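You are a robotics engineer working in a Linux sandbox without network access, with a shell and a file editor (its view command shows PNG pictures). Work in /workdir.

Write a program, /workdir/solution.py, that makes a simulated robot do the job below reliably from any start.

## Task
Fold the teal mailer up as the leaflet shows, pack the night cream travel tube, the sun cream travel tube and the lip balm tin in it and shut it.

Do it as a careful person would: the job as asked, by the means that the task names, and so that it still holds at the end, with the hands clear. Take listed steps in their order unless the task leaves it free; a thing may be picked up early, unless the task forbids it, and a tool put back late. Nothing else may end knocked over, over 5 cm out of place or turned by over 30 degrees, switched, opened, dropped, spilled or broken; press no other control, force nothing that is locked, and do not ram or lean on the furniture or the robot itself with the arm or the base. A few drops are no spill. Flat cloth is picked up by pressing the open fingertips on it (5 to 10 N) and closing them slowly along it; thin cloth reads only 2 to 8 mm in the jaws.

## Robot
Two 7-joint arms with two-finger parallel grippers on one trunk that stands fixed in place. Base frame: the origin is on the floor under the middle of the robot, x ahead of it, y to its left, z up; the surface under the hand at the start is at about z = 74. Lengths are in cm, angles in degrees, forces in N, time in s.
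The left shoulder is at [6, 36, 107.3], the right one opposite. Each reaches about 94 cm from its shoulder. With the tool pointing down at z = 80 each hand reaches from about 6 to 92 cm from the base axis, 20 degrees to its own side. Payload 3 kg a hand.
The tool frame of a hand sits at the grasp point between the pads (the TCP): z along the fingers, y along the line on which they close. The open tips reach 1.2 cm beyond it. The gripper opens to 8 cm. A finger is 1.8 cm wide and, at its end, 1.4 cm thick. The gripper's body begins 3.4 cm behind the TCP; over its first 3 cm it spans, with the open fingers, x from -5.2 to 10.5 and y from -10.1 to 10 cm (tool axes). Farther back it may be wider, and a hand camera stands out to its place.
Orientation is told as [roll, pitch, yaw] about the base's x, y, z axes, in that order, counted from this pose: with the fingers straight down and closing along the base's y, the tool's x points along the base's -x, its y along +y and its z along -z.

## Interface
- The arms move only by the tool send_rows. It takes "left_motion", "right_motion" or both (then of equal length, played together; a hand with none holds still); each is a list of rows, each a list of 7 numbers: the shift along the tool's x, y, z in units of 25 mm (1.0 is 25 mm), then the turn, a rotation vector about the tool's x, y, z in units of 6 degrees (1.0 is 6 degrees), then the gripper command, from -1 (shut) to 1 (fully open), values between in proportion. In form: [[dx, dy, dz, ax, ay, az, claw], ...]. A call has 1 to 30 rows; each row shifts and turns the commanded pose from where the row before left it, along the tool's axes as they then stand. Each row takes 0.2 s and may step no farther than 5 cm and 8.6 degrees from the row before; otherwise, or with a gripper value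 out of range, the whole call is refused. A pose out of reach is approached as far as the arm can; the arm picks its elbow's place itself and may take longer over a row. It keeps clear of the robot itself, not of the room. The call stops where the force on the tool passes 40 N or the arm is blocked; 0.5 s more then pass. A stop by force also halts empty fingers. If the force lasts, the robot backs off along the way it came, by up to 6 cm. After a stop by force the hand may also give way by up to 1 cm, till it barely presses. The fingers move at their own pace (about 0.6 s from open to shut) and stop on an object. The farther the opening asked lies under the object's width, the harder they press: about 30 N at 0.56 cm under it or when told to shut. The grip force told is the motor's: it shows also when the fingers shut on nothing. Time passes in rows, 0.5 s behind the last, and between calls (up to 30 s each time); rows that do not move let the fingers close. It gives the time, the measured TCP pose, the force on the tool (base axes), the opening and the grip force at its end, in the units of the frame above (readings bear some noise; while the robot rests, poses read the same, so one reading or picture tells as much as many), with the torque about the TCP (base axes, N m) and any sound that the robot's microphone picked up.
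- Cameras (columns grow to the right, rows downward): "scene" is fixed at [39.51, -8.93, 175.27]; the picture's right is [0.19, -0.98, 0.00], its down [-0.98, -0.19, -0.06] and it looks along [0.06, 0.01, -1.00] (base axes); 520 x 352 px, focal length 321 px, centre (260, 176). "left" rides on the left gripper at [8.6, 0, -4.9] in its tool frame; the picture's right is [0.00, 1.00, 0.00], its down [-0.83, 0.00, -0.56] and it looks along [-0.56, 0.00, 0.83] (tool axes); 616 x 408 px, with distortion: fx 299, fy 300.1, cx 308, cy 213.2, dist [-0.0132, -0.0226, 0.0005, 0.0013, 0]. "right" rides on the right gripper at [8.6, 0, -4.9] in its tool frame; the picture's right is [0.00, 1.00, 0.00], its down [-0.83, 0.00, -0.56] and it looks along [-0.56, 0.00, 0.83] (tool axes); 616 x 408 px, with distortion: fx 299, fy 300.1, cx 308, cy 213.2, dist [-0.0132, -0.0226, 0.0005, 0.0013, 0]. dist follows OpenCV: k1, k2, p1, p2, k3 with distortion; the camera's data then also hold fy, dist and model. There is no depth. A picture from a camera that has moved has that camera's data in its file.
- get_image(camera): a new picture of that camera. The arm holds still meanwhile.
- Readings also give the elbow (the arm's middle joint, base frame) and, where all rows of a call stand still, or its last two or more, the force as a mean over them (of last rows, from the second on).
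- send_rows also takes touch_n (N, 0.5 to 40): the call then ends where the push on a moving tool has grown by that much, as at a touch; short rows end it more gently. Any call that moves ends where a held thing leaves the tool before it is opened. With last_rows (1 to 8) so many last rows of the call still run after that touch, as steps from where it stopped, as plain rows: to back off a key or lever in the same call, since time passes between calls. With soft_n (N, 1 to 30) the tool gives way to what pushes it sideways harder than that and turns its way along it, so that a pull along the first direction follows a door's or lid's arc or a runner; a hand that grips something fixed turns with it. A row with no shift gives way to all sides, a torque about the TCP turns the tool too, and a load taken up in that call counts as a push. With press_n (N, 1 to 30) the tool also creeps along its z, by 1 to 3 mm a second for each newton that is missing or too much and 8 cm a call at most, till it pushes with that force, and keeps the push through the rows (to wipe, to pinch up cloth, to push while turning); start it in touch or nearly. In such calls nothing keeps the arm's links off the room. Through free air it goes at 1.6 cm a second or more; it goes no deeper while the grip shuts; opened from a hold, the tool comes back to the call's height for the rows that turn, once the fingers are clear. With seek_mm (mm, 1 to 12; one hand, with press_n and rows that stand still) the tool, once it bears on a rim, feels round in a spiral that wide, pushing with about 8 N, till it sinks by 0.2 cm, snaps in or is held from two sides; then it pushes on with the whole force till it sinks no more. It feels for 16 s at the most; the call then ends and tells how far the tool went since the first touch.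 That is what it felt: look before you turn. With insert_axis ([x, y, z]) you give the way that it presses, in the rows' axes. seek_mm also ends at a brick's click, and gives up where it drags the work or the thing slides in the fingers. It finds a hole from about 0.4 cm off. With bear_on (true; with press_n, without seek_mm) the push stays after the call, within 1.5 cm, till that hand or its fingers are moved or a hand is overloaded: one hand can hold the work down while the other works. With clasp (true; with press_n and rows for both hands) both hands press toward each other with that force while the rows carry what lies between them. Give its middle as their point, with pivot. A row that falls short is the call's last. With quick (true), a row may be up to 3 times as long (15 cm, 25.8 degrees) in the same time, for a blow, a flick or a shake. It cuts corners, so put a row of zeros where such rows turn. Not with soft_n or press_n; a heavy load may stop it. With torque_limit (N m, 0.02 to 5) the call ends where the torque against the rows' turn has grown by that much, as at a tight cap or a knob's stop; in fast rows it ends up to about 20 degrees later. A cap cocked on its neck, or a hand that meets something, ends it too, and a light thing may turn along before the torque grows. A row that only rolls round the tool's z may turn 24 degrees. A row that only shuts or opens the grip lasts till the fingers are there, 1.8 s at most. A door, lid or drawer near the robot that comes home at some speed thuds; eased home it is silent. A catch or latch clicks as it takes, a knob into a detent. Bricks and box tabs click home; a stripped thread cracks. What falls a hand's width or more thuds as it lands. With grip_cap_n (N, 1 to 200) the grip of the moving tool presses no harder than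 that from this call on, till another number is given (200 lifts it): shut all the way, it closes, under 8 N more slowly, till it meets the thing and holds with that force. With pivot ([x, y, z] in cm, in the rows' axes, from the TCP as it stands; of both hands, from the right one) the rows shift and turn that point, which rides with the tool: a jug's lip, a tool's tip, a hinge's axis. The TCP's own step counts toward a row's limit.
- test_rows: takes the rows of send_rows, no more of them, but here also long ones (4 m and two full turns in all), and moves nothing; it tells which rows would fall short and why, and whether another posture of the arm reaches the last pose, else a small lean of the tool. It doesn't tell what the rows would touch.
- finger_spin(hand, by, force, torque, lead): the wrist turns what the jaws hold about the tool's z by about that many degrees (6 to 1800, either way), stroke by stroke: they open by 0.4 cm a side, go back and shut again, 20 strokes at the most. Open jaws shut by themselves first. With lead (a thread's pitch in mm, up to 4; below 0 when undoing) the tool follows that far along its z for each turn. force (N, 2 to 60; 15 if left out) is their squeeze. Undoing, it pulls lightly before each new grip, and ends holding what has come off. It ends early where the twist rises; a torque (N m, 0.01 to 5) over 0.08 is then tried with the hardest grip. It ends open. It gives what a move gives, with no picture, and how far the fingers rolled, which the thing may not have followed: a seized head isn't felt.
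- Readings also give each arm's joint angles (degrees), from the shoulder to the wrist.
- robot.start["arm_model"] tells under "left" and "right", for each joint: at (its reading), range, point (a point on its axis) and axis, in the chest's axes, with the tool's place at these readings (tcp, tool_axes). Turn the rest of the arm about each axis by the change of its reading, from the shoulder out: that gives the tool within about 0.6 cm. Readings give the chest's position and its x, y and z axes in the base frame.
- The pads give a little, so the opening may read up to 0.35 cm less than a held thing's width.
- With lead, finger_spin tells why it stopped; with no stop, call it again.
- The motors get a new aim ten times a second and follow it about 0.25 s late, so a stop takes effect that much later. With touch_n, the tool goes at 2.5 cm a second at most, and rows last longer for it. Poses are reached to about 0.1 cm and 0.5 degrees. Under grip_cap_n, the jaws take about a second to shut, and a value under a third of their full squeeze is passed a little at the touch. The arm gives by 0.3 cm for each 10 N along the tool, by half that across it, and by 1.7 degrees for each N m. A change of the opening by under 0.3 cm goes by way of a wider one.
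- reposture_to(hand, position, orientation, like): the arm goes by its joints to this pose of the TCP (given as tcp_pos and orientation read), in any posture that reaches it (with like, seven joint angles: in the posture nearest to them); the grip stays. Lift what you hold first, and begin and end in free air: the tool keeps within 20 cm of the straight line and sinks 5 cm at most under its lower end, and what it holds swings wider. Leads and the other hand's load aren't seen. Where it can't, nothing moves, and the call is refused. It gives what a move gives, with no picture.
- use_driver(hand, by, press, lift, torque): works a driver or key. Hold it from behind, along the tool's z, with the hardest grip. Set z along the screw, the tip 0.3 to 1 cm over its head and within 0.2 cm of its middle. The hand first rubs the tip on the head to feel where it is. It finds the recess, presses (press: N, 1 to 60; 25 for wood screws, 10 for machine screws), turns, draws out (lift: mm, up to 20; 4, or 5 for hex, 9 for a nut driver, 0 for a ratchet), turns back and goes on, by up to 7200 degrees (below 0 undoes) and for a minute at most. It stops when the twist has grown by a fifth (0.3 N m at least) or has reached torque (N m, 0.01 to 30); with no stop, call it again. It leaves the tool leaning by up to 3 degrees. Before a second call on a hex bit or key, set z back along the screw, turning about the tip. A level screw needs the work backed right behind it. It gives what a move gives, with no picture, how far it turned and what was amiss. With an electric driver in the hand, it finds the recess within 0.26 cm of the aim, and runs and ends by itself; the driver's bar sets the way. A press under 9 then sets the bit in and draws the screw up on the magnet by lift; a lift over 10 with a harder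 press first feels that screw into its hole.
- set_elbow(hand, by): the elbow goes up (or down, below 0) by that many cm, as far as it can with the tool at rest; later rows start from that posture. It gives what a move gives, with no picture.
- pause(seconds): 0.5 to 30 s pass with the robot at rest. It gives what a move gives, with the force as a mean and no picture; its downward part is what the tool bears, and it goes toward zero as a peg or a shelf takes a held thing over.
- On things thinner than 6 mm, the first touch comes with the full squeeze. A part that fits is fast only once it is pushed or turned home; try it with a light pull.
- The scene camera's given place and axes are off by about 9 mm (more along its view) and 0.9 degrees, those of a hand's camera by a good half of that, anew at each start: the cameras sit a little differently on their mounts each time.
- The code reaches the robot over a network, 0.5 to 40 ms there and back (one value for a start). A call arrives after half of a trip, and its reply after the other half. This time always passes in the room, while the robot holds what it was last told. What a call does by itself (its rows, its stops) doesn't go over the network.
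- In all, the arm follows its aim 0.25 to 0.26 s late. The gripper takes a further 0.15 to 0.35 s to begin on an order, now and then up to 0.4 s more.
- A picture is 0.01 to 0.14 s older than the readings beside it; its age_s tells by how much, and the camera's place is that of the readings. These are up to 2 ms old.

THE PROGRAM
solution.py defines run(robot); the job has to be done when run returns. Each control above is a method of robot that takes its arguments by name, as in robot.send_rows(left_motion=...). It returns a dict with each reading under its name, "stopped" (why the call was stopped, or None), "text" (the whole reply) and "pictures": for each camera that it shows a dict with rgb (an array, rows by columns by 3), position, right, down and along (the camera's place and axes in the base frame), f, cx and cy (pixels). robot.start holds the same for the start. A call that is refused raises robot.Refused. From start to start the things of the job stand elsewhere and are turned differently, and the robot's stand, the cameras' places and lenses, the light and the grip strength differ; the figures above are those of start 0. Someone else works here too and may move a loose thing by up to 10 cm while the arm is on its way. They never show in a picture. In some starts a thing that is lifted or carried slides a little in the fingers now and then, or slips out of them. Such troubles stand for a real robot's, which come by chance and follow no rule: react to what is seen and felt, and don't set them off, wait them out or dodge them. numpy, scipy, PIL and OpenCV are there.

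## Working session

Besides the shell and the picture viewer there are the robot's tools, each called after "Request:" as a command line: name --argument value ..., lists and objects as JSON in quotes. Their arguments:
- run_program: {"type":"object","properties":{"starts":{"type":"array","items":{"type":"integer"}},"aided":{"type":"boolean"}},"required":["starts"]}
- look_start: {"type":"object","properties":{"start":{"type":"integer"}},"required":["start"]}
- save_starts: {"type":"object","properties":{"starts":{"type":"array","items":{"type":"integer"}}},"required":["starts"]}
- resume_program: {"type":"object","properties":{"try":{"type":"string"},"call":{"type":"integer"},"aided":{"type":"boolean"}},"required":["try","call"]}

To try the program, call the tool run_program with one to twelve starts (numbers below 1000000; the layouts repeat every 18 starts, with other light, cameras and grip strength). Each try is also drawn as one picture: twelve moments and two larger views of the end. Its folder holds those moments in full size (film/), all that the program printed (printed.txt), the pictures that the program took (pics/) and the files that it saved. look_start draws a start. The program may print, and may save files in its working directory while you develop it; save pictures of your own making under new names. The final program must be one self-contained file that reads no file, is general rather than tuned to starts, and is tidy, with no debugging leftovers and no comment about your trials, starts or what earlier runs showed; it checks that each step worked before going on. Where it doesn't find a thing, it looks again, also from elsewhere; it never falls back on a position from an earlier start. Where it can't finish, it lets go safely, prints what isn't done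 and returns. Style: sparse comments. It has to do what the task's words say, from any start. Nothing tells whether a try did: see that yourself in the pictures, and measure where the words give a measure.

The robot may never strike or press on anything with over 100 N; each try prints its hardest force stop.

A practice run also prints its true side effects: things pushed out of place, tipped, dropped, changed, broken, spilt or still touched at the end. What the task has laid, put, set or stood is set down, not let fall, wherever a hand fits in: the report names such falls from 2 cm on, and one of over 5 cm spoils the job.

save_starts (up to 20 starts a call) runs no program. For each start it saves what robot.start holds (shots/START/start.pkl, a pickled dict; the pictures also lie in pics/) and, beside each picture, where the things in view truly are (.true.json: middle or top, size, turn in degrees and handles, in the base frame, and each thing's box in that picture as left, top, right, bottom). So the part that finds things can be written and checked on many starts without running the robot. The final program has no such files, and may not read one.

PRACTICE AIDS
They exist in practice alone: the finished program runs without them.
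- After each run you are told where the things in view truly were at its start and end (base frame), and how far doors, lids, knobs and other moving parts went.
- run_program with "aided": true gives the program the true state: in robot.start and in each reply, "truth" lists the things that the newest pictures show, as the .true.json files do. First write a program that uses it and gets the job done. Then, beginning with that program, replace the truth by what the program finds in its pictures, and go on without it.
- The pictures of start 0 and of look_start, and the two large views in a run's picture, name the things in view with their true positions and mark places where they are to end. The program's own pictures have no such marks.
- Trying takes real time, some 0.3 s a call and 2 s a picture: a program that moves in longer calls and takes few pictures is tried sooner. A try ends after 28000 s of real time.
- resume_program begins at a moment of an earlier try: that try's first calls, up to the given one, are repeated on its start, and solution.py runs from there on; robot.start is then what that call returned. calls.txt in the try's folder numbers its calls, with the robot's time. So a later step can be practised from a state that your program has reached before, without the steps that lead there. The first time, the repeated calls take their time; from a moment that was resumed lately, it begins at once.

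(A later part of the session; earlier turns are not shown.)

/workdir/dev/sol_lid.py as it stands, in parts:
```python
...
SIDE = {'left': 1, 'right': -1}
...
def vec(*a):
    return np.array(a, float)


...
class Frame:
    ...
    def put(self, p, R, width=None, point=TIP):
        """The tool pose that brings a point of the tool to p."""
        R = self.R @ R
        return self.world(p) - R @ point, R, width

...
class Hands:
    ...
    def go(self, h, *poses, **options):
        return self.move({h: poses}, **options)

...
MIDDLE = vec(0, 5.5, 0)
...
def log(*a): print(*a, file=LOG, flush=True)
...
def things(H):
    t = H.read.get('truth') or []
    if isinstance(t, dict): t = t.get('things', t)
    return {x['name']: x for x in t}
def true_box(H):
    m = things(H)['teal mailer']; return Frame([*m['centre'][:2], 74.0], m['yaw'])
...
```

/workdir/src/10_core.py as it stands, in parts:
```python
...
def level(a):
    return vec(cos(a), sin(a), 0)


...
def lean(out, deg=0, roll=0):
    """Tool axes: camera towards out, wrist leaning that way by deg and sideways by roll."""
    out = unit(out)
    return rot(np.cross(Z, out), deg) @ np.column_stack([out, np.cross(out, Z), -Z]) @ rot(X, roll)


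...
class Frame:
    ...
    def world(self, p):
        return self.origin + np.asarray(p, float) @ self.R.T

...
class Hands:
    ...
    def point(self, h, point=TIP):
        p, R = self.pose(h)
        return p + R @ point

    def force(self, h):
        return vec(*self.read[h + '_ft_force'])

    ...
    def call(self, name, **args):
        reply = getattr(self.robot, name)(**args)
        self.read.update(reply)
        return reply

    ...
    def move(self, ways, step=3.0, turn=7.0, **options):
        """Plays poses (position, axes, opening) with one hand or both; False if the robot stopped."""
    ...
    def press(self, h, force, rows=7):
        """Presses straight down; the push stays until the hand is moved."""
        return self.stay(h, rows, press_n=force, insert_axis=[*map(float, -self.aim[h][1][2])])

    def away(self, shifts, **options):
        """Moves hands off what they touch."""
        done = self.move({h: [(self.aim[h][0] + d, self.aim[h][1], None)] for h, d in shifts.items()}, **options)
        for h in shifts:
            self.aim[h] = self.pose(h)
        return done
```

View /workdir/pics/m.png

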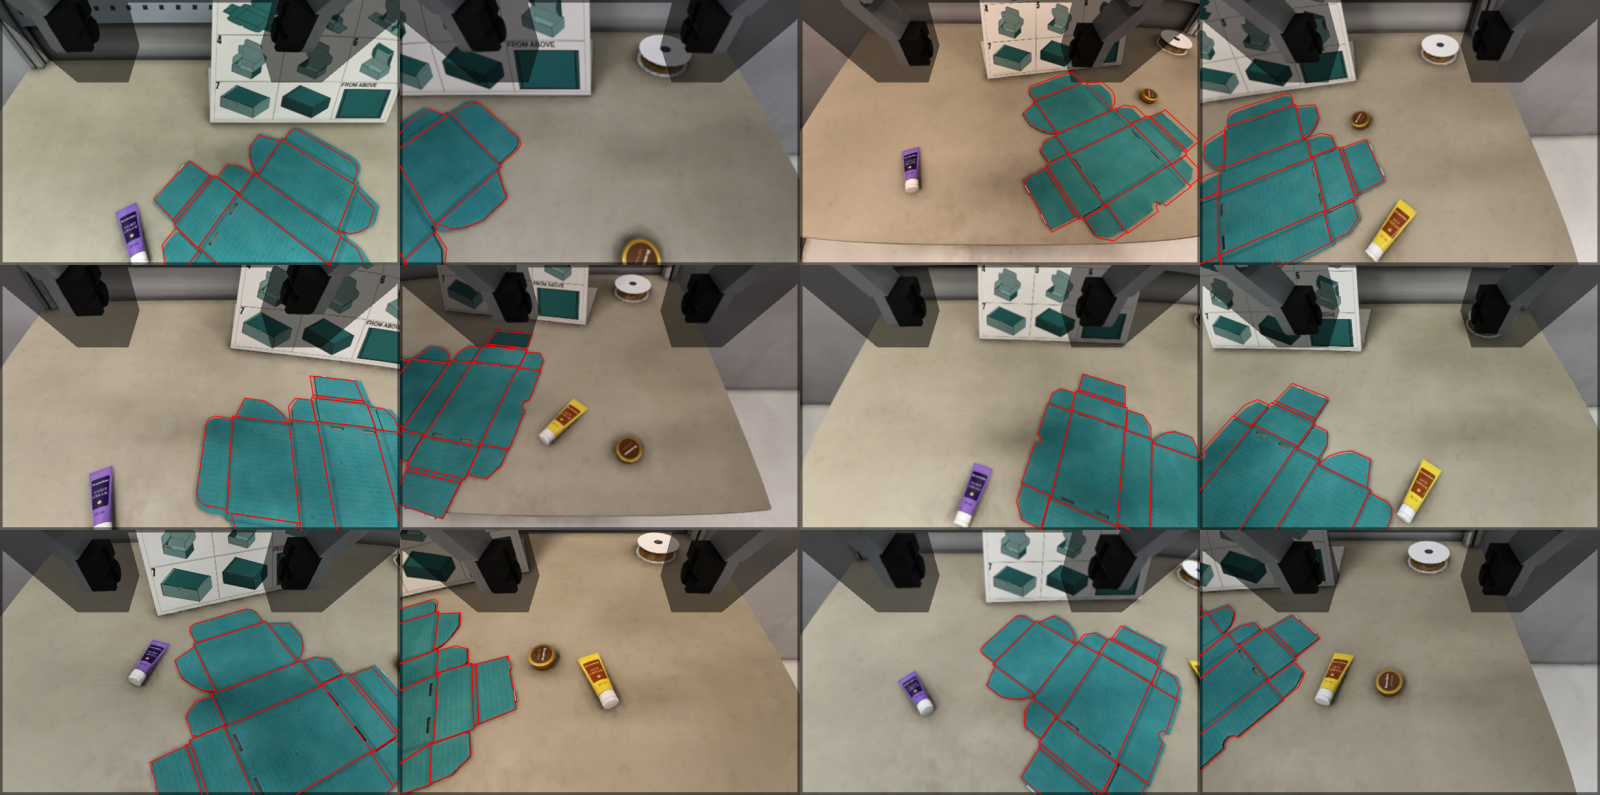

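```bash
cd /workdir; cat > dev/t.py <<'EOF'
N0=0
def run(robot):
    import time
    H = Hands(robot); box=true_box(H); y0=np.clip(box.world(MIDDLE)[1],-8,8); t0=time.time()
    for x,y,z,swing,tilt in ((44,21,34,180,0),(55,25,30,90,0),(58,21,30,0,0),(55,22,19,90,-22),(52,30,17,90,20)):
        H.move({h:[(vec(x,y0+y*s,74+z),lean(level(s*swing),tilt),8)]*2 for h,s in SIDE.items()})
        for h in SIDE: H.call('get_image',camera=h)
        log(H.read['left_joint angles'],H.read['right_joint angles'])
    H.move({h:[(vec(50,32*s,104),lean(s*Y),8)] for h,s in SIDE.items()})
    for h in SIDE:
        R=box.R.T@lean(SIDE[h]*Y); up=H.aim[h]
        H.go(h,box.put((0,3,10),R,0),box.put((0,3,.9),R,0)); H.press(h,6,10); log(h,H.point(h),H.force(h)); H.away({h:9*Z}); H.go(h,(*up,8))
    log(things(H)); 
EOF
dev/b
```

```text
(no output)
```

Request:
run_program --starts '[0,2,3,4,5,6,7,8,10,12,15,17]' --aided true

```text
start 0: the program ran to its end; ended at 39 s after 24 calls; force stops 0; side effects: none; picture: runs/050_start0/film.png
truly, at the start (base frame, cm): teal mailer middle [52.9, 2.0, 74.1], turned -128.0 degrees; night cream travel tube middle [56.4, 23.9, 74.8], turned -63.0 degrees; teal mailer inside top [53.2, 1.7, 74.3], turned -128.0 degrees; sun cream travel tube middle [41.7, -33.9, 74.8], turned -112.0 degrees; lip balm tin middle [53.5, -37.7, 74.9], turned 155.0 degrees; teal mailer right lid wing middle [59.7, -16.4, 74.1], turned to 0.0 degrees (shut 90.0, open 0.0); teal mailer tuck flap middle [72.1, -13.3, 74.1], turned to -0.0 degrees (shut 90.0, open 0.0); teal mailer right back ear middle [52.3, -12.2, 74.1], turned to 0.0 degrees (shut 90.0, open 0.0); teal mailer left wall top middle [62.3, 13.9, 74.1], turned to 0.0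 degrees (shut 90.0, open 0.0); teal mailer left outer wall middle [60.4, 11.4, 74.1], turned to -0.0 degrees (shut 90.0, open 0.0); teal mailer left inner wall middle [64.2, 16.2, 74.1], turned to 0.0 degrees (shut 90.0, open 0.0); teal mailer left front ear middle [53.5, 16.1, 74.1], turned to -0.0 degrees (shut 90.0, open 0.0); teal mailer lid middle [65.9, -8.4, 74.1], turned to -0.0 degrees (shut 90.0, open 0.0); teal mailer left back ear middle [66.5, 5.8, 74.1], turned to 0.0 degrees (shut 90.0, open 0.0); teal mailer front wall middle [46.3, 7.2, 74.1], turned to 0.0 degrees (shut 90.0, open 0.0); teal mailer right inner wall middle [41.6, -12.3, 74.1], turned to 0.0 degrees (shut 90.0, open 0.0)
truly, at the end (base frame, cm): teal mailer middle [52.9, 2.0, 74.2], turned -128.0 degrees; night cream travel tube middle [56.4, 23.9, 74.8], turned -63.0 degrees; teal mailer inside top [53.3, 1.7, 74.3], turned -128.0 degrees; sun cream travel tube middle [41.7, -33.9, 74.8], turned -112.0 degrees; lip balm tin middle [53.5, -37.7, 74.9], turned 155.0 degrees; teal mailer left front ear middle [53.6, 16.1, 74.2], turned to 0.0 degrees (shut 90.0, open 0.0); teal mailer right lid wing middle [59.7, -16.4, 74.2], turned to 0.0 degrees (shut 90.0, open 0.0); teal mailer right back ear middle [52.3, -12.2, 74.2], turned to 0.0 degrees (shut 90.0, open 0.0); teal mailer left inner wall middle [64.2, 16.3, 74.2], turned to -0.0 degrees (shut 90.0, open 0.0); teal mailer right inner wall middle [41.6, -12.3, 74.2], turned to -0.0 degrees (shut 90.0, open 0.0); teal mailer left wall top middle [62.4, 13.9, 74.2], turned to -0.0 degrees (shut 90.0, open 0.0); teal mailer left outer wall middle [60.4, 11.5, 74.2], turned to 0.0 degrees (shut 90.0, open 0.0); teal mailer right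 wall top middle [43.5, -9.9, 74.2], turned to -0.0 degrees (shut 90.0, open 0.0); teal mailer right outer wall middle [45.4, -7.5, 74.2], turned to 0.0 degrees (shut 90.0, open 0.0); teal mailer front wall middle [46.4, 7.2, 74.2], turned to -0.0 degrees (shut 90.0, open 0.0); teal mailer lid middle [66.0, -8.4, 74.2], turned to -0.0 degrees (shut 90.0, open 0.0)
truly, parts that move: teal mailer right lid wing turns from 90 (shut) to 0 (open) degrees: 0 at the start, 0 to 0 on the way, 0 at the end; teal mailer tuck flap turns from 90 (shut) to 0 (open) degrees: -0 at the start, -0 to -0 on the way, -0 at the end; teal mailer right back ear turns from 90 (shut) to 0 (open) degrees: 0 at the start, 0 to 0 on the way, 0 at the end; teal mailer left wall top turns from 90 (shut) to 0 (open) degrees: 0 at the start, 0 to 0 on the way, -0 at the end; teal mailer left outer wall turns from 90 (shut) to 0 (open) degrees: -0 at the start, -0 to -0 on the way, 0 at the end; teal mailer left inner wall turns from 90 (shut) to 0 (open) degrees: 0 at the start, 0 to 0 on the way, -0 at the end; teal mailer left front ear turns from 90 (shut) to 0 (open) degrees: -0 at the start, -0 to -0 on the way, 0 at the end; teal mailer lid turns from 90 (shut) to 0 (open) degrees: -0 at the start, -0 to -0 on the way, -0 at the end

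start 2: the program ran to its end; ended at 39 s after 24 calls; force stops 0; side effects: none; picture: runs/050_start2/film.png
truly, at the start (base frame, cm): teal mailer middle [56.7, -0.3, 74.1], turned -131.0 degrees; night cream travel tube middle [56.6, 28.2, 74.8], turned -70.0 degrees; teal mailer inside top [57.0, -0.6, 74.3], turned -131.0 degrees; sun cream travel tube middle [51.0, -27.1, 74.8], turned -108.0 degrees; lip balm tin middle [76.7, -36.7, 74.9], turned 120.0 degrees; teal mailer right inner wall middle [44.7, -14.0, 74.1], turned to 0.0 degrees (shut 90.0, open 0.0); teal mailer right back ear middle [55.4, -14.4, 74.1], turned to 0.0 degrees (shut 90.0, open 0.0); teal mailer right wall top middle [46.7, -11.7, 74.1], turned to 0.0 degrees (shut 90.0, open 0.0); teal mailer right outer wall middle [48.8, -9.4, 74.1], turned to -0.0 degrees (shut 90.0, open 0.0); teal mailer right lid wing middle [62.6, -19.1, 74.1], turned to 0.0 degrees (shut 90.0, open 0.0); teal mailer left front ear middle [58.1, 13.7, 74.1], turned to -0.0 degrees (shut 90.0, open 0.0); teal mailer left outer wall middle [64.7, 8.8, 74.1], turned to -0.0 degrees (shut 90.0, open 0.0); teal mailer left wall top middle [66.8, 11.1, 74.1], turned to 0.0 degrees (shut 90.0, open 0.0); teal mailer left inner wall middle [68.8, 13.4, 74.1], turned to 0.0 degrees (shut 90.0, open 0.0); teal mailer right front ear middle [43.0, -3.5, 74.1], turned to -0.0 degrees (shut 90.0, open 0.0); teal mailer left back ear middle [70.5, 2.8, 74.1], turned to 0.0 degrees (shut 90.0, open 0.0)
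truly, at the end (base frame, cm): teal mailer middle [56.8, -0.3, 74.1], turned -131.0 degrees; night cream travel tube middle [56.6, 28.2, 74.8], turned -70.0 degrees; teal mailer inside top [57.1, -0.6, 74.3], turned -131.0 degrees; sun cream travel tube middle [51.0, -27.1, 74.8], turned -108.0 degrees; lip balm tin middle [76.7, -36.7, 74.9], turned 120.0 degrees; teal mailer right lid wing middle [62.7, -19.1, 74.2], turned to 0.0 degrees (shut 90.0, open 0.0); teal mailer right back ear middle [55.5, -14.4, 74.2], turned to 0.0 degrees (shut 90.0, open 0.0); teal mailer right inner wall middle [44.8, -14.0, 74.2], turned to -0.0 degrees (shut 90.0, open 0.0); teal mailer left front ear middle [58.2, 13.7, 74.2], turned to 0.0 degrees (shut 90.0, open 0.0); teal mailer right wall top middle [46.8, -11.8, 74.2], turned to -0.0 degrees (shut 90.0, open 0.0); teal mailer right outer wall middle [48.8, -9.4, 74.2], turned to 0.0 degrees (shut 90.0, open 0.0); teal mailer left inner wall middle [68.8, 13.3, 74.2], turned to -0.0 degrees (shut 90.0, open 0.0); teal mailer front wall middle [50.5, 5.2, 74.2], turned to -0.0 degrees (shut 90.0, open 0.0); teal mailer left wall top middle [66.8, 11.1, 74.2], turned to -0.0 degrees (shut 90.0, open 0.0); teal mailer left outer wall middle [64.8, 8.7, 74.2], turned to 0.0 degrees (shut 90.0, open 0.0); teal mailer lid middle [69.3, -11.3, 74.2], turned to -0.0 degrees (shut 90.0, open 0.0)
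truly, parts that move: teal mailer right inner wall turns from 90 (shut) to 0 (open) degrees: 0 at the start, 0 to 0 on the way, -0 at the end; teal mailer right back ear turns from 90 (shut) to 0 (open) degrees: 0 at the start, 0 to 0 on the way, 0 at the end; teal mailer right wall top turns from 90 (shut) to 0 (open) degrees: 0 at the start, 0 to 0 on the way, -0 at the end; teal mailer right outer wall turns from 90 (shut) to 0 (open) degrees: -0 at the start, -0 to -0 on the way, 0 at the end; teal mailer right lid wing turns from 90 (shut) to 0 (open) degrees: 0 at the start, 0 to 0 on the way, 0 at the end; teal mailer left front ear turns from 90 (shut) to 0 (open) degrees: -0 at the start, -0 to -0 on the way, 0 at the end; teal mailer left outer wall turns from 90 (shut) to 0 (open) degrees: -0 at the start, -0 to -0 on the way, 0 at the end; teal mailer left wall top turns from 90 (shut) to 0 (open) degrees: 0 at the start, 0 to 0 on the way, -0 at the end

start 3: the program ran to its end; ended at 38 s after 24 calls; force stops 0; side effects: none; picture: runs/050_start3/film.png
truly, at the start (base frame, cm): teal mailer middle [56.0, -6.2, 74.1], turned -8.0 degrees; night cream travel tube middle [53.3, 35.4, 74.8], turned -70.0 degrees; teal mailer inside top [56.0, -5.8, 74.3], turned -8.0 degrees; sun cream travel tube middle [50.7, -24.9, 74.8], turned -126.0 degrees; lip balm tin middle [45.1, -36.6, 74.9], turned 125.0 degrees; teal mailer tuck flap middle [59.6, 18.1, 74.1], turned to -0.0 degrees (shut 90.0, open 0.0); teal mailer lid middle [58.4, 10.3, 74.1], turned to -0.0 degrees (shut 90.0, open 0.0); teal mailer left lid wing middle [48.3, 11.9, 74.1], turned to 0.0 degrees (shut 90.0, open 0.0); teal mailer right lid wing middle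 [68.5, 8.9, 74.1], turned to 0.0 degrees (shut 90.0, open 0.0); teal mailer left front ear middle [43.4, -12.7, 74.1], turned to -0.0 degrees (shut 90.0, open 0.0); teal mailer back wall middle [57.2, 2.2, 74.1], turned to -0.0 degrees (shut 90.0, open 0.0); teal mailer front wall middle [54.8, -14.4, 74.1], turned to 0.0 degrees (shut 90.0, open 0.0); teal mailer left back ear middle [45.8, 3.7, 74.1], turned to 0.0 degrees (shut 90.0, open 0.0); teal mailer right back ear middle [68.5, 0.3, 74.1], turned to 0.0 degrees (shut 90.0, open 0.0); teal mailer right front ear middle [66.1, -16.0, 74.1], turned to -0.0 degrees (shut 90.0, open 0.0); teal mailer left outer wall middle [44.0, -4.4, 74.1], turned to -0.0 degrees (shut 90.0, open 0.0)
truly, at the end (base frame, cm): teal mailer middle [56.0, -6.2, 74.1], turned -8.0 degrees; night cream travel tube middle [53.3, 35.4, 74.8], turned -70.0 degrees; teal mailer inside top [56.1, -5.8, 74.3], turned -8.0 degrees; sun cream travel tube middle [50.7, -24.9, 74.8], turned -126.0 degrees; lip balm tin middle [45.1, -36.6, 74.9], turned 125.0 degrees; teal mailer tuck flap middle [59.6, 18.1, 74.2], turned to -0.0 degrees (shut 90.0, open 0.0); teal mailer front wall middle [54.8, -14.4, 74.2], turned to 0.0 degrees (shut 90.0, open 0.0); teal mailer left front ear middle [43.5, -12.7, 74.2], turned to 0.0 degrees (shut 90.0, open 0.0); teal mailer left lid wing middle [48.4, 11.9, 74.2], turned to -0.0 degrees (shut 90.0, open 0.0); teal mailer right front ear middle [66.2, -16.0, 74.2], turned to 0.0 degrees (shut 90.0, open 0.0); teal mailer lid middle [58.5, 10.3, 74.2], turned to -0.0 degrees (shut 90.0, open 0.0); teal mailer left outer wall middle [44.1, -4.4, 74.2], turned to 0.0 degrees (shut 90.0, open 0.0);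 teal mailer left back ear middle [45.9, 3.7, 74.2], turned to 0.0 degrees (shut 90.0, open 0.0); teal mailer left wall top middle [41.0, -3.9, 74.2], turned to -0.0 degrees (shut 90.0, open 0.0); teal mailer right lid wing middle [68.6, 8.9, 74.2], turned to -0.0 degrees (shut 90.0, open 0.0); teal mailer right outer wall middle [68.0, -7.9, 74.2], turned to 0.0 degrees (shut 90.0, open 0.0)
truly, parts that move: teal mailer tuck flap turns from 90 (shut) to 0 (open) degrees: -0 at the start, -0 to -0 on the way, -0 at the end; teal mailer lid turns from 90 (shut) to 0 (open) degrees: -0 at the start, -0 to -0 on the way, -0 at the end; teal mailer left lid wing turns from 90 (shut) to 0 (open) degrees: 0 at the start, 0 to 0 on the way, -0 at the end; teal mailer right lid wing turns from 90 (shut) to 0 (open) degrees: 0 at the start, 0 to 0 on the way, -0 at the end; teal mailer left front ear turns from 90 (shut) to 0 (open) degrees: -0 at the start, -0 to -0 on the way, 0 at the end; teal mailer back wall turns from 90 (shut) to 0 (open) degrees: -0 at the start, -0 to -0 on the way, 0 at the end; teal mailer front wall turns from 90 (shut) to 0 (open) degrees: 0 at the start, 0 to 0 on the way, 0 at the end; teal mailer left back ear turns from 90 (shut) to 0 (open) degrees: 0 at the start, 0 to 0 on the way, 0 at the end

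start 4: the program ran to its end; ended at 38 s after 24 calls; force stops 0; side effects: none; picture: runs/050_start4/film.png
truly, at the start (base frame, cm): teal mailer middle [62.6, 11.5, 74.1], turned -155.0 degrees; night cream travel tube middle [62.4, 37.7, 74.8], turned -51.0 degrees; teal mailer inside top [62.8, 11.1, 74.3], turned -155.0 degrees; sun cream travel tube middle [48.6, -18.4, 74.8], turned -77.0 degrees; lip balm tin middle [60.3, -28.6, 74.9], turned -171.0 degrees; teal mailer right lid wing middle [60.5, -8.0, 74.1], turned to 0.0 degrees (shut 90.0, open 0.0); teal mailer right back ear middle [55.7, -0.8, 74.1], turned to 0.0 degrees (shut 90.0, open 0.0); teal mailer right inner wall middle [46.1, 3.8, 74.1], turned to 0.0 degrees (shut 90.0, open 0.0); teal mailer right wall top middle [48.9, 5.1, 74.1], turned to 0.0 degrees (shut 90.0, open 0.0); teal mailer right front ear middle [48.7, 14.2, 74.1], turned to -0.0 degrees (shut 90.0, open 0.0); teal mailer right outer wall middle [51.7, 6.4, 74.1], turned to -0.0 degrees (shut 90.0, open 0.0); teal mailer front wall middle [59.1, 19.1, 74.1], turned to 0.0 degrees (shut 90.0, open 0.0); teal mailer lid middle [69.7, -3.6, 74.1], turned to -0.0 degrees (shut 90.0, open 0.0); teal mailer tuck flap middle [73.0, -10.7, 74.1], turned to -0.0 degrees (shut 90.0, open 0.0); teal mailer back wall middle [66.2, 3.9, 74.1], turned to -0.0 degrees (shut 90.0, open 0.0); teal mailer left front ear middle [69.5, 23.8, 74.1], turned to -0.0 degrees (shut 90.0, open 0.0)
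truly, at the end (base frame, cm): teal mailer middle [62.7, 11.5, 74.2], turned -155.0 degrees; night cream travel tube middle [62.4, 37.7, 74.8], turned -51.0 degrees; teal mailer inside top [62.9, 11.1, 74.3], turned -155.0 degrees; sun cream travel tube middle [48.6, -18.4, 74.8], turned -77.0 degrees; lip balm tin middle [60.3, -28.6, 74.9], turned -171.0 degrees; teal mailer front wall middle [59.2, 19.1, 74.2], turned to 0.0 degrees (shut 90.0, open 0.0); teal mailer right front ear middle [48.9, 14.1, 74.2], turned to 0.0 degrees (shut 90.0, open 0.0); teal mailer left front ear middle [69.7, 23.8, 74.2], turned to 0.0 degrees (shut 90.0, open 0.0); teal mailer right outer wall middle [51.8, 6.4, 74.2], turned to 0.0 degrees (shut 90.0, open 0.0); teal mailer right lid wing middle [60.6, -8.0, 74.2], turned to 0.0 degrees (shut 90.0, open 0.0); teal mailer right wall top middle [49.0, 5.1, 74.2], turned to -0.0 degrees (shut 90.0, open 0.0); teal mailer left outer wall middle [73.7, 16.6, 74.2], turned to 0.0 degrees (shut 90.0, open 0.0); teal mailer right inner wall middle [46.2, 3.8, 74.2], turned to -0.0 degrees (shut 90.0, open 0.0); teal mailer left wall top middle [76.5, 17.9, 74.2], turned to -0.0 degrees (shut 90.0, open 0.0); teal mailer tuck flap middle [73.1, -10.7, 74.2], turned to -0.0 degrees (shut 90.0, open 0.0); teal mailer right back ear middle [55.8, -0.8, 74.2], turned to 0.0 degrees (shut 90.0, open 0.0)
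truly, parts that move: teal mailer right lid wing turns from 90 (shut) to 0 (open) degrees: 0 at the start, 0 to 0 on the way, 0 at the end; teal mailer right back ear turns from 90 (shut) to 0 (open) degrees: 0 at the start, 0 to 0 on the way, 0 at the end; teal mailer right inner wall turns from 90 (shut) to 0 (open) degrees: 0 at the start, 0 to 0 on the way, -0 at the end; teal mailer right wall top turns from 90 (shut) to 0 (open) degrees: 0 at the start, 0 to 0 on the way, -0 at the end; teal mailer right front ear turns from 90 (shut) to 0 (open) degrees: -0 at the start, -0 to -0 on the way, 0 at the end; teal mailer right outer wall turns from 90 (shut) to 0 (open) degrees: -0 at the start, -0 to -0 on the way, 0 at the end; teal mailer front wall turns from 90 (shut) to 0 (open) degrees: 0 at the start, 0 to 0 on the way, 0 at the end; teal mailer lid turns from 90 (shut) to 0 (open) degrees: -0 at the start, -0 to -0 on the way, -0 at the end

start 5: the program ran to its end; ended at 40 s after 24 calls; force stops 0; side effects: none; picture: runs/050_start5/film.png
truly, at the start (base frame, cm): teal mailer middle [70.4, 3.2, 74.1], turned 89.0 degrees; night cream travel tube middle [55.3, 28.0, 74.8], turned -99.0 degrees; teal mailer inside top [70.0, 3.2, 74.3], turned 89.0 degrees; sun cream travel tube middle [64.5, -24.9, 74.8], turned -94.0 degrees; lip balm tin middle [58.6, -17.8, 74.9], turned 167.0 degrees; teal mailer right lid wing middle [53.8, 13.6, 74.1], turned to 0.0 degrees (shut 90.0, open 0.0); teal mailer right back ear middle [62.3, 14.8, 74.1], turned to 0.0 degrees (shut 90.0, open 0.0); teal mailer right inner wall middle [70.6, 21.4, 74.1], turned to 0.0 degrees (shut 90.0, open 0.0); teal mailer right wall top middle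 [70.6, 18.4, 74.1], turned to 0.0 degrees (shut 90.0, open 0.0); teal mailer right outer wall middle [70.5, 15.3, 74.1], turned to -0.0 degrees (shut 90.0, open 0.0); teal mailer left inner wall middle [70.2, -15.0, 74.1], turned to 0.0 degrees (shut 90.0, open 0.0); teal mailer lid middle [53.8, 3.4, 74.1], turned to -0.0 degrees (shut 90.0, open 0.0); teal mailer left wall top middle [70.3, -12.0, 74.1], turned to 0.0 degrees (shut 90.0, open 0.0); teal mailer tuck flap middle [45.9, 3.5, 74.1], turned to -0.0 degrees (shut 90.0, open 0.0); teal mailer back wall middle [62.0, 3.3, 74.1], turned to -0.0 degrees (shut 90.0, open 0.0); teal mailer left back ear middle [62.0, -8.2, 74.1], turned to 0.0 degrees (shut 90.0, open 0.0)
truly, at the end (base frame, cm): teal mailer middle [70.5, 3.2, 74.2], turned 89.0 degrees; night cream travel tube middle [55.3, 28.0, 74.8], turned -99.0 degrees; teal mailer inside top [70.1, 3.2, 74.3], turned 89.0 degrees; sun cream travel tube middle [64.5, -24.9, 74.8], turned -94.0 degrees; lip balm tin middle [58.6, -17.8, 74.9], turned 167.0 degrees; teal mailer right lid wing middle [53.8, 13.6, 74.2], turned to -0.0 degrees (shut 90.0, open 0.0); teal mailer right back ear middle [62.3, 14.8, 74.2], turned to 0.0 degrees (shut 90.0, open 0.0); teal mailer right inner wall middle [70.6, 21.5, 74.2], turned to -0.0 degrees (shut 90.0, open 0.0); teal mailer right wall top middle [70.6, 18.4, 74.2], turned to -0.0 degrees (shut 90.0, open 0.0); teal mailer left lid wing middle [53.6, -6.8, 74.2], turned to 0.0 degrees (shut 90.0, open 0.0); teal mailer left inner wall middle [70.3, -15.0, 74.2], turned to -0.0 degrees (shut 90.0, open 0.0); teal mailer left back ear middle [62.1, -8.2, 74.2], turned to 0.0 degrees (shut 90.0, open 0.0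); teal mailer right outer wall middle [70.6, 15.3, 74.2], turned to 0.0 degrees (shut 90.0, open 0.0); teal mailer left wall top middle [70.3, -11.9, 74.2], turned to -0.0 degrees (shut 90.0, open 0.0); teal mailer tuck flap middle [45.9, 3.5, 74.1], turned to -0.0 degrees (shut 90.0, open 0.0); teal mailer lid middle [53.8, 3.4, 74.2], turned to -0.0 degrees (shut 90.0, open 0.0)
truly, parts that move: teal mailer right lid wing turns from 90 (shut) to 0 (open) degrees: 0 at the start, 0 to 0 on the way, -0 at the end; teal mailer right back ear turns from 90 (shut) to 0 (open) degrees: 0 at the start, 0 to 0 on the way, 0 at the end; teal mailer right inner wall turns from 90 (shut) to 0 (open) degrees: 0 at the start, 0 to 0 on the way, -0 at the end; teal mailer right wall top turns from 90 (shut) to 0 (open) degrees: 0 at the start, 0 to 0 on the way, -0 at the end; teal mailer right outer wall turns from 90 (shut) to 0 (open) degrees: -0 at the start, -0 to -0 on the way, 0 at the end; teal mailer left inner wall turns from 90 (shut) to 0 (open) degrees: 0 at the start, 0 to 0 on the way, -0 at the end; teal mailer lid turns from 90 (shut) to 0 (open) degrees: -0 at the start, -0 to -0 on the way, -0 at the end; teal mailer left wall top turns from 90 (shut) to 0 (open) degrees: 0 at the start, 0 to 0 on the way, -0 at the end

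start 6: the program ran to its end; ended at 40 s after 24 calls; force stops 0; side effects: none; picture: runs/050_start6/film.png
truly, at the start (base frame, cm): teal mailer middle [52.6, 17.1, 74.1], turned 157.0 degrees; night cream travel tube middle [47.0, 39.4, 74.8], turned -109.0 degrees; teal mailer inside top [52.4, 16.7, 74.3], turned 157.0 degrees; sun cream travel tube middle [51.7, -14.6, 74.8], turned -123.0 degrees; lip balm tin middle [40.2, -14.0, 74.9], turned -132.0 degrees; teal mailer left lid wing middle [55.5, -2.3, 74.1], turned to 0.0 degrees (shut 90.0, open 0.0); teal mailer right front ear middle [45.2, 29.1, 74.1], turned to -0.0 degrees (shut 90.0, open 0.0); teal mailer tuck flap middle [43.1, -5.5, 74.1], turned to -0.0 degrees (shut 90.0, open 0.0); teal mailer front wall middle [55.8, 24.8, 74.1], turned to 0.0 degrees (shut 90.0, open 0.0); teal mailer lid middle [46.2, 1.7, 74.1], turned to -0.0 degrees (shut 90.0, open 0.0); teal mailer left back ear middle [60.0, 5.0, 74.1], turned to 0.0 degrees (shut 90.0, open 0.0); teal mailer right outer wall middle [41.4, 21.8, 74.1], turned to -0.0 degrees (shut 90.0, open 0.0); teal mailer right wall top middle [38.6, 22.9, 74.1], turned to -0.0 degrees (shut 90.0, open 0.0); teal mailer right inner wall middle [35.8, 24.1, 74.1], turned to -0.0 degrees (shut 90.0, open 0.0); teal mailer back wall middle [49.3, 9.3, 74.1], turned to -0.0 degrees (shut 90.0, open 0.0); teal mailer left front ear middle [66.4, 20.3, 74.1], turned to -0.0 degrees (shut 90.0, open 0.0)
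truly, at the end (base frame, cm): teal mailer middle [52.6, 17.1, 74.1], turned 157.0 degrees; night cream travel tube middle [47.0, 39.4, 74.8], turned -109.0 degrees; teal mailer inside top [52.5, 16.7, 74.3], turned 157.0 degrees; sun cream travel tube middle [51.7, -14.6, 74.8], turned -123.0 degrees; lip balm tin middle [40.2, -14.0, 74.9], turned -132.0 degrees; teal mailer right front ear middle [45.3, 29.2, 74.2], turned to 0.0 degrees (shut 90.0, open 0.0); teal mailer front wall middle [55.9, 24.8, 74.2], turned to 0.0 degrees (shut 90.0, open 0.0); teal mailer right outer wall middle [41.5, 21.8, 74.2], turned to 0.0 degrees (shut 90.0, open 0.0); teal mailer right wall top middle [38.6, 23.0, 74.2], turned to -0.0 degrees (shut 90.0, open 0.0); teal mailer right inner wall middle [35.8, 24.1, 74.2], turned to -0.0 degrees (shut 90.0, open 0.0); teal mailer left front ear middle [66.4, 20.3, 74.2], turned to 0.0 degrees (shut 90.0, open 0.0); teal mailer right back ear middle [38.9, 13.9, 74.2], turned to 0.0 degrees (shut 90.0, open 0.0); teal mailer back wall middle [49.4, 9.3, 74.2], turned to 0.0 degrees (shut 90.0, open 0.0); teal mailer left outer wall middle [63.8, 12.4, 74.2], turned to 0.0 degrees (shut 90.0, open 0.0); teal mailer left wall top middle [66.6, 11.2, 74.2], turned to -0.0 degrees (shut 90.0, open 0.0); teal mailer tuck flap middle [43.2, -5.5, 74.2], turned to -0.0 degrees (shut 90.0, open 0.0)
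truly, parts that move: teal mailer left lid wing turns from 90 (shut) to 0 (open) degrees: 0 at the start, 0 to 0 on the way, 0 at the end; teal mailer right front ear turns from 90 (shut) to 0 (open) degrees: -0 at the start, -0 to -0 on the way, 0 at the end; teal mailer tuck flap turns from 90 (shut) to 0 (open) degrees: -0 at the start, -0 to -0 on the way, -0 at the end; teal mailer front wall turns from 90 (shut) to 0 (open) degrees: 0 at the start, 0 to 0 on the way, 0 at the end; teal mailer lid turns from 90 (shut) to 0 (open) degrees: -0 at the start, -0 to -0 on the way, -0 at the end; teal mailer left back ear turns from 90 (shut) to 0 (open) degrees: 0 at the start, 0 to 0 on the way, 0 at the end; teal mailer right outer wall turns from 90 (shut) to 0 (open) degrees: -0 at the start, -0 to -0 on the way, 0 at the end; teal mailer right wall top turns from 90 (shut) to 0 (open) degrees: -0 at the start, -0 to -0 on the way, -0 at the end

start 7: the program ran to its end; ended at 39 s after 24 calls; force stops 0; side effects: none; picture: runs/050_start7/film.png
truly, at the start (base frame, cm): teal mailer middle [57.3, 7.3, 74.1], turned 102.0 degrees; night cream travel tube middle [56.6, 35.1, 74.8], turned -114.0 degrees; teal mailer inside top [56.9, 7.2, 74.3], turned 102.0 degrees; sun cream travel tube middle [56.6, -19.4, 74.8], turned -101.0 degrees; lip balm tin middle [44.3, -14.9, 74.9], turned 7.0 degrees; teal mailer right inner wall middle [53.5, 25.2, 74.1], turned to 0.0 degrees (shut 90.0, open 0.0); teal mailer left inner wall middle [61.0, -10.5, 74.1], turned to 0.0 degrees (shut 90.0, open 0.0); teal mailer right wall top middle [54.2, 22.2, 74.1], turned to 0.0 degrees (shut 90.0, open 0.0); teal mailer left wall top middle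 [60.4, -7.5, 74.1], turned to 0.0 degrees (shut 90.0, open 0.0); teal mailer right front ear middle [63.0, 20.2, 74.1], turned to -0.0 degrees (shut 90.0, open 0.0); teal mailer right outer wall middle [54.8, 19.2, 74.1], turned to -0.0 degrees (shut 90.0, open 0.0); teal mailer left back ear middle [51.5, -5.6, 74.1], turned to 0.0 degrees (shut 90.0, open 0.0); teal mailer left outer wall middle [59.7, -4.5, 74.1], turned to -0.0 degrees (shut 90.0, open 0.0); teal mailer left lid wing middle [42.9, -6.1, 74.1], turned to 0.0 degrees (shut 90.0, open 0.0); teal mailer right back ear middle [46.8, 16.9, 74.1], turned to 0.0 degrees (shut 90.0, open 0.0); teal mailer left front ear middle [67.7, -2.2, 74.1], turned to -0.0 degrees (shut 90.0, open 0.0)
truly, at the end (base frame, cm): teal mailer middle [57.3, 7.3, 74.1], turned 102.0 degrees; night cream travel tube middle [56.6, 35.1, 74.8], turned -114.0 degrees; teal mailer inside top [56.9, 7.2, 74.3], turned 102.0 degrees; sun cream travel tube middle [56.6, -19.4, 74.8], turned -101.0 degrees; lip balm tin middle [44.3, -14.9, 74.9], turned 7.0 degrees; teal mailer right inner wall middle [53.6, 25.2, 74.2], turned to -0.0 degrees (shut 90.0, open 0.0); teal mailer right wall top middle [54.2, 22.2, 74.2], turned to -0.0 degrees (shut 90.0, open 0.0); teal mailer right outer wall middle [54.8, 19.2, 74.2], turned to 0.0 degrees (shut 90.0, open 0.0); teal mailer right back ear middle [46.9, 16.9, 74.2], turned to 0.0 degrees (shut 90.0, open 0.0); teal mailer right front ear middle [63.0, 20.2, 74.2], turned to 0.0 degrees (shut 90.0, open 0.0); teal mailer right lid wing middle [38.8, 13.9, 74.2], turned to 0.0 degrees (shut 90.0, open 0.0); teal mailer left inner wall middle [61.0, -10.5, 74.2], turned to -0.0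 degrees (shut 90.0, open 0.0); teal mailer back wall middle [49.1, 5.6, 74.2], turned to 0.0 degrees (shut 90.0, open 0.0); teal mailer left back ear middle [51.6, -5.6, 74.2], turned to 0.0 degrees (shut 90.0, open 0.0); teal mailer left wall top middle [60.4, -7.5, 74.2], turned to -0.0 degrees (shut 90.0, open 0.0); teal mailer left lid wing middle [43.0, -6.1, 74.2], turned to 0.0 degrees (shut 90.0, open 0.0)
truly, parts that move: teal mailer right inner wall turns from 90 (shut) to 0 (open) degrees: 0 at the start, 0 to 0 on the way, -0 at the end; teal mailer left inner wall turns from 90 (shut) to 0 (open) degrees: 0 at the start, 0 to 0 on the way, -0 at the end; teal mailer right wall top turns from 90 (shut) to 0 (open) degrees: 0 at the start, 0 to 0 on the way, -0 at the end; teal mailer left wall top turns from 90 (shut) to 0 (open) degrees: 0 at the start, 0 to 0 on the way, -0 at the end; teal mailer right front ear turns from 90 (shut) to 0 (open) degrees: -0 at the start, -0 to -0 on the way, 0 at the end; teal mailer right outer wall turns from 90 (shut) to 0 (open) degrees: -0 at the start, -0 to -0 on the way, 0 at the end; teal mailer left back ear turns from 90 (shut) to 0 (open) degrees: 0 at the start, 0 to 0 on the way, 0 at the end; teal mailer left outer wall turns from 90 (shut) to 0 (open) degrees: -0 at the start, -0 to -0 on the way, 0 at the end

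start 8: the program ran to its end; ended at 40 s after 24 calls; force stops 0; side effects: none; picture: runs/050_start8/film.png
truly, at the start (base frame, cm): teal mailer middle [62.6, 17.6, 74.1], turned 166.0 degrees; night cream travel tube middle [54.5, 35.0, 74.8], turned -84.0 degrees; teal mailer inside top [62.5, 17.2, 74.3], turned 166.0 degrees; sun cream travel tube middle [53.5, -25.0, 74.8], turned -98.0 degrees; lip balm tin middle [71.3, -32.4, 74.9], turned -177.0 degrees; teal mailer front wall middle [64.6, 25.7, 74.1], turned to 0.0 degrees (shut 90.0, open 0.0); teal mailer right front ear middle [53.5, 28.4, 74.1], turned to -0.0 degrees (shut 90.0, open 0.0); teal mailer tuck flap middle [56.7, -6.2, 74.1], turned to -0.0 degrees (shut 90.0, open 0.0); teal mailer right outer wall middle [50.9, 20.5, 74.1], turned to -0.0 degrees (shut 90.0, open 0.0); teal mailer right wall top middle [47.9, 21.3, 74.1], turned to 0.0 degrees (shut 90.0, open 0.0); teal mailer right inner wall middle [44.9, 22.0, 74.1], turned to 0.0 degrees (shut 90.0, open 0.0); teal mailer right back ear middle [49.5, 12.4, 74.1], turned to 0.0 degrees (shut 90.0, open 0.0); teal mailer back wall middle [60.6, 9.4, 74.1], turned to -0.0 degrees (shut 90.0, open 0.0); teal mailer left lid wing middle [68.4, -1.1, 74.1], turned to 0.0 degrees (shut 90.0, open 0.0); teal mailer left front ear middle [75.7, 22.8, 74.1], turned to -0.0 degrees (shut 90.0, open 0.0); teal mailer lid middle [58.6, 1.4, 74.1], turned to -0.0 degrees (shut 90.0, open 0.0)
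truly, at the end (base frame, cm): teal mailer middle [62.7, 17.6, 74.1], turned 166.0 degrees; night cream travel tube middle [54.5, 35.0, 74.8], turned -84.0 degrees; teal mailer inside top [62.6, 17.2, 74.3], turned 166.0 degrees; sun cream travel tube middle [53.5, -25.0, 74.8], turned -98.0 degrees; lip balm tin middle [71.3, -32.4, 74.9], turned -177.0 degrees; teal mailer right front ear middle [53.5, 28.4, 74.2], turned to 0.0 degrees (shut 90.0, open 0.0); teal mailer right wall top middle [47.9, 21.3, 74.2], turned to -0.0 degrees (shut 90.0, open 0.0); teal mailer right inner wall middle [45.0, 22.0, 74.2], turned to -0.0 degrees (shut 90.0, open 0.0); teal mailer right outer wall middle [50.9, 20.5, 74.2], turned to 0.0 degrees (shut 90.0, open 0.0); teal mailer front wall middle [64.7, 25.7, 74.2], turned to 0.0 degrees (shut 90.0, open 0.0); teal mailer right back ear middle [49.5, 12.4, 74.2], turned to 0.0 degrees (shut 90.0, open 0.0); teal mailer back wall middle [60.6, 9.5, 74.2], turned to 0.0 degrees (shut 90.0, open 0.0); teal mailer tuck flap middle [56.7, -6.2, 74.2], turned to -0.0 degrees (shut 90.0, open 0.0); teal mailer left front ear middle [75.8, 22.9, 74.2], turned to 0.0 degrees (shut 90.0, open 0.0); teal mailer right lid wing middle [48.7, 3.8, 74.2], turned to 0.0 degrees (shut 90.0, open 0.0); teal mailer left outer wall middle [74.4, 14.7, 74.2], turned to 0.0 degrees (shut 90.0, open 0.0)
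truly, parts that move: teal mailer front wall turns from 90 (shut) to 0 (open) degrees: 0 at the start, 0 to 0 on the way, 0 at the end; teal mailer right front ear turns from 90 (shut) to 0 (open) degrees: -0 at the start, -0 to -0 on the way, 0 at the end; teal mailer tuck flap turns from 90 (shut) to 0 (open) degrees: -0 at the start, -0 to -0 on the way, -0 at the end; teal mailer right outer wall turns from 90 (shut) to 0 (open) degrees: -0 at the start, -0 to -0 on the way, 0 at the end; teal mailer right wall top turns from 90 (shut) to 0 (open) degrees: 0 at the start, 0 to 0 on the way, -0 at the end; teal mailer right inner wall turns from 90 (shut) to 0 (open) degrees: 0 at the start, 0 to 0 on the way, -0 at the end; teal mailer right back ear turns from 90 (shut) to 0 (open) degrees: 0 at the start, 0 to 0 on the way, 0 at the end; teal mailer back wall turns from 90 (shut) to 0 (open) degrees: -0 at the start, -0 to -0 on the way, 0 at the end

start 10: the program ran to its end; ended at 38 s after 24 calls; force stops 0; side effects: none; picture: runs/050_start10/film.png
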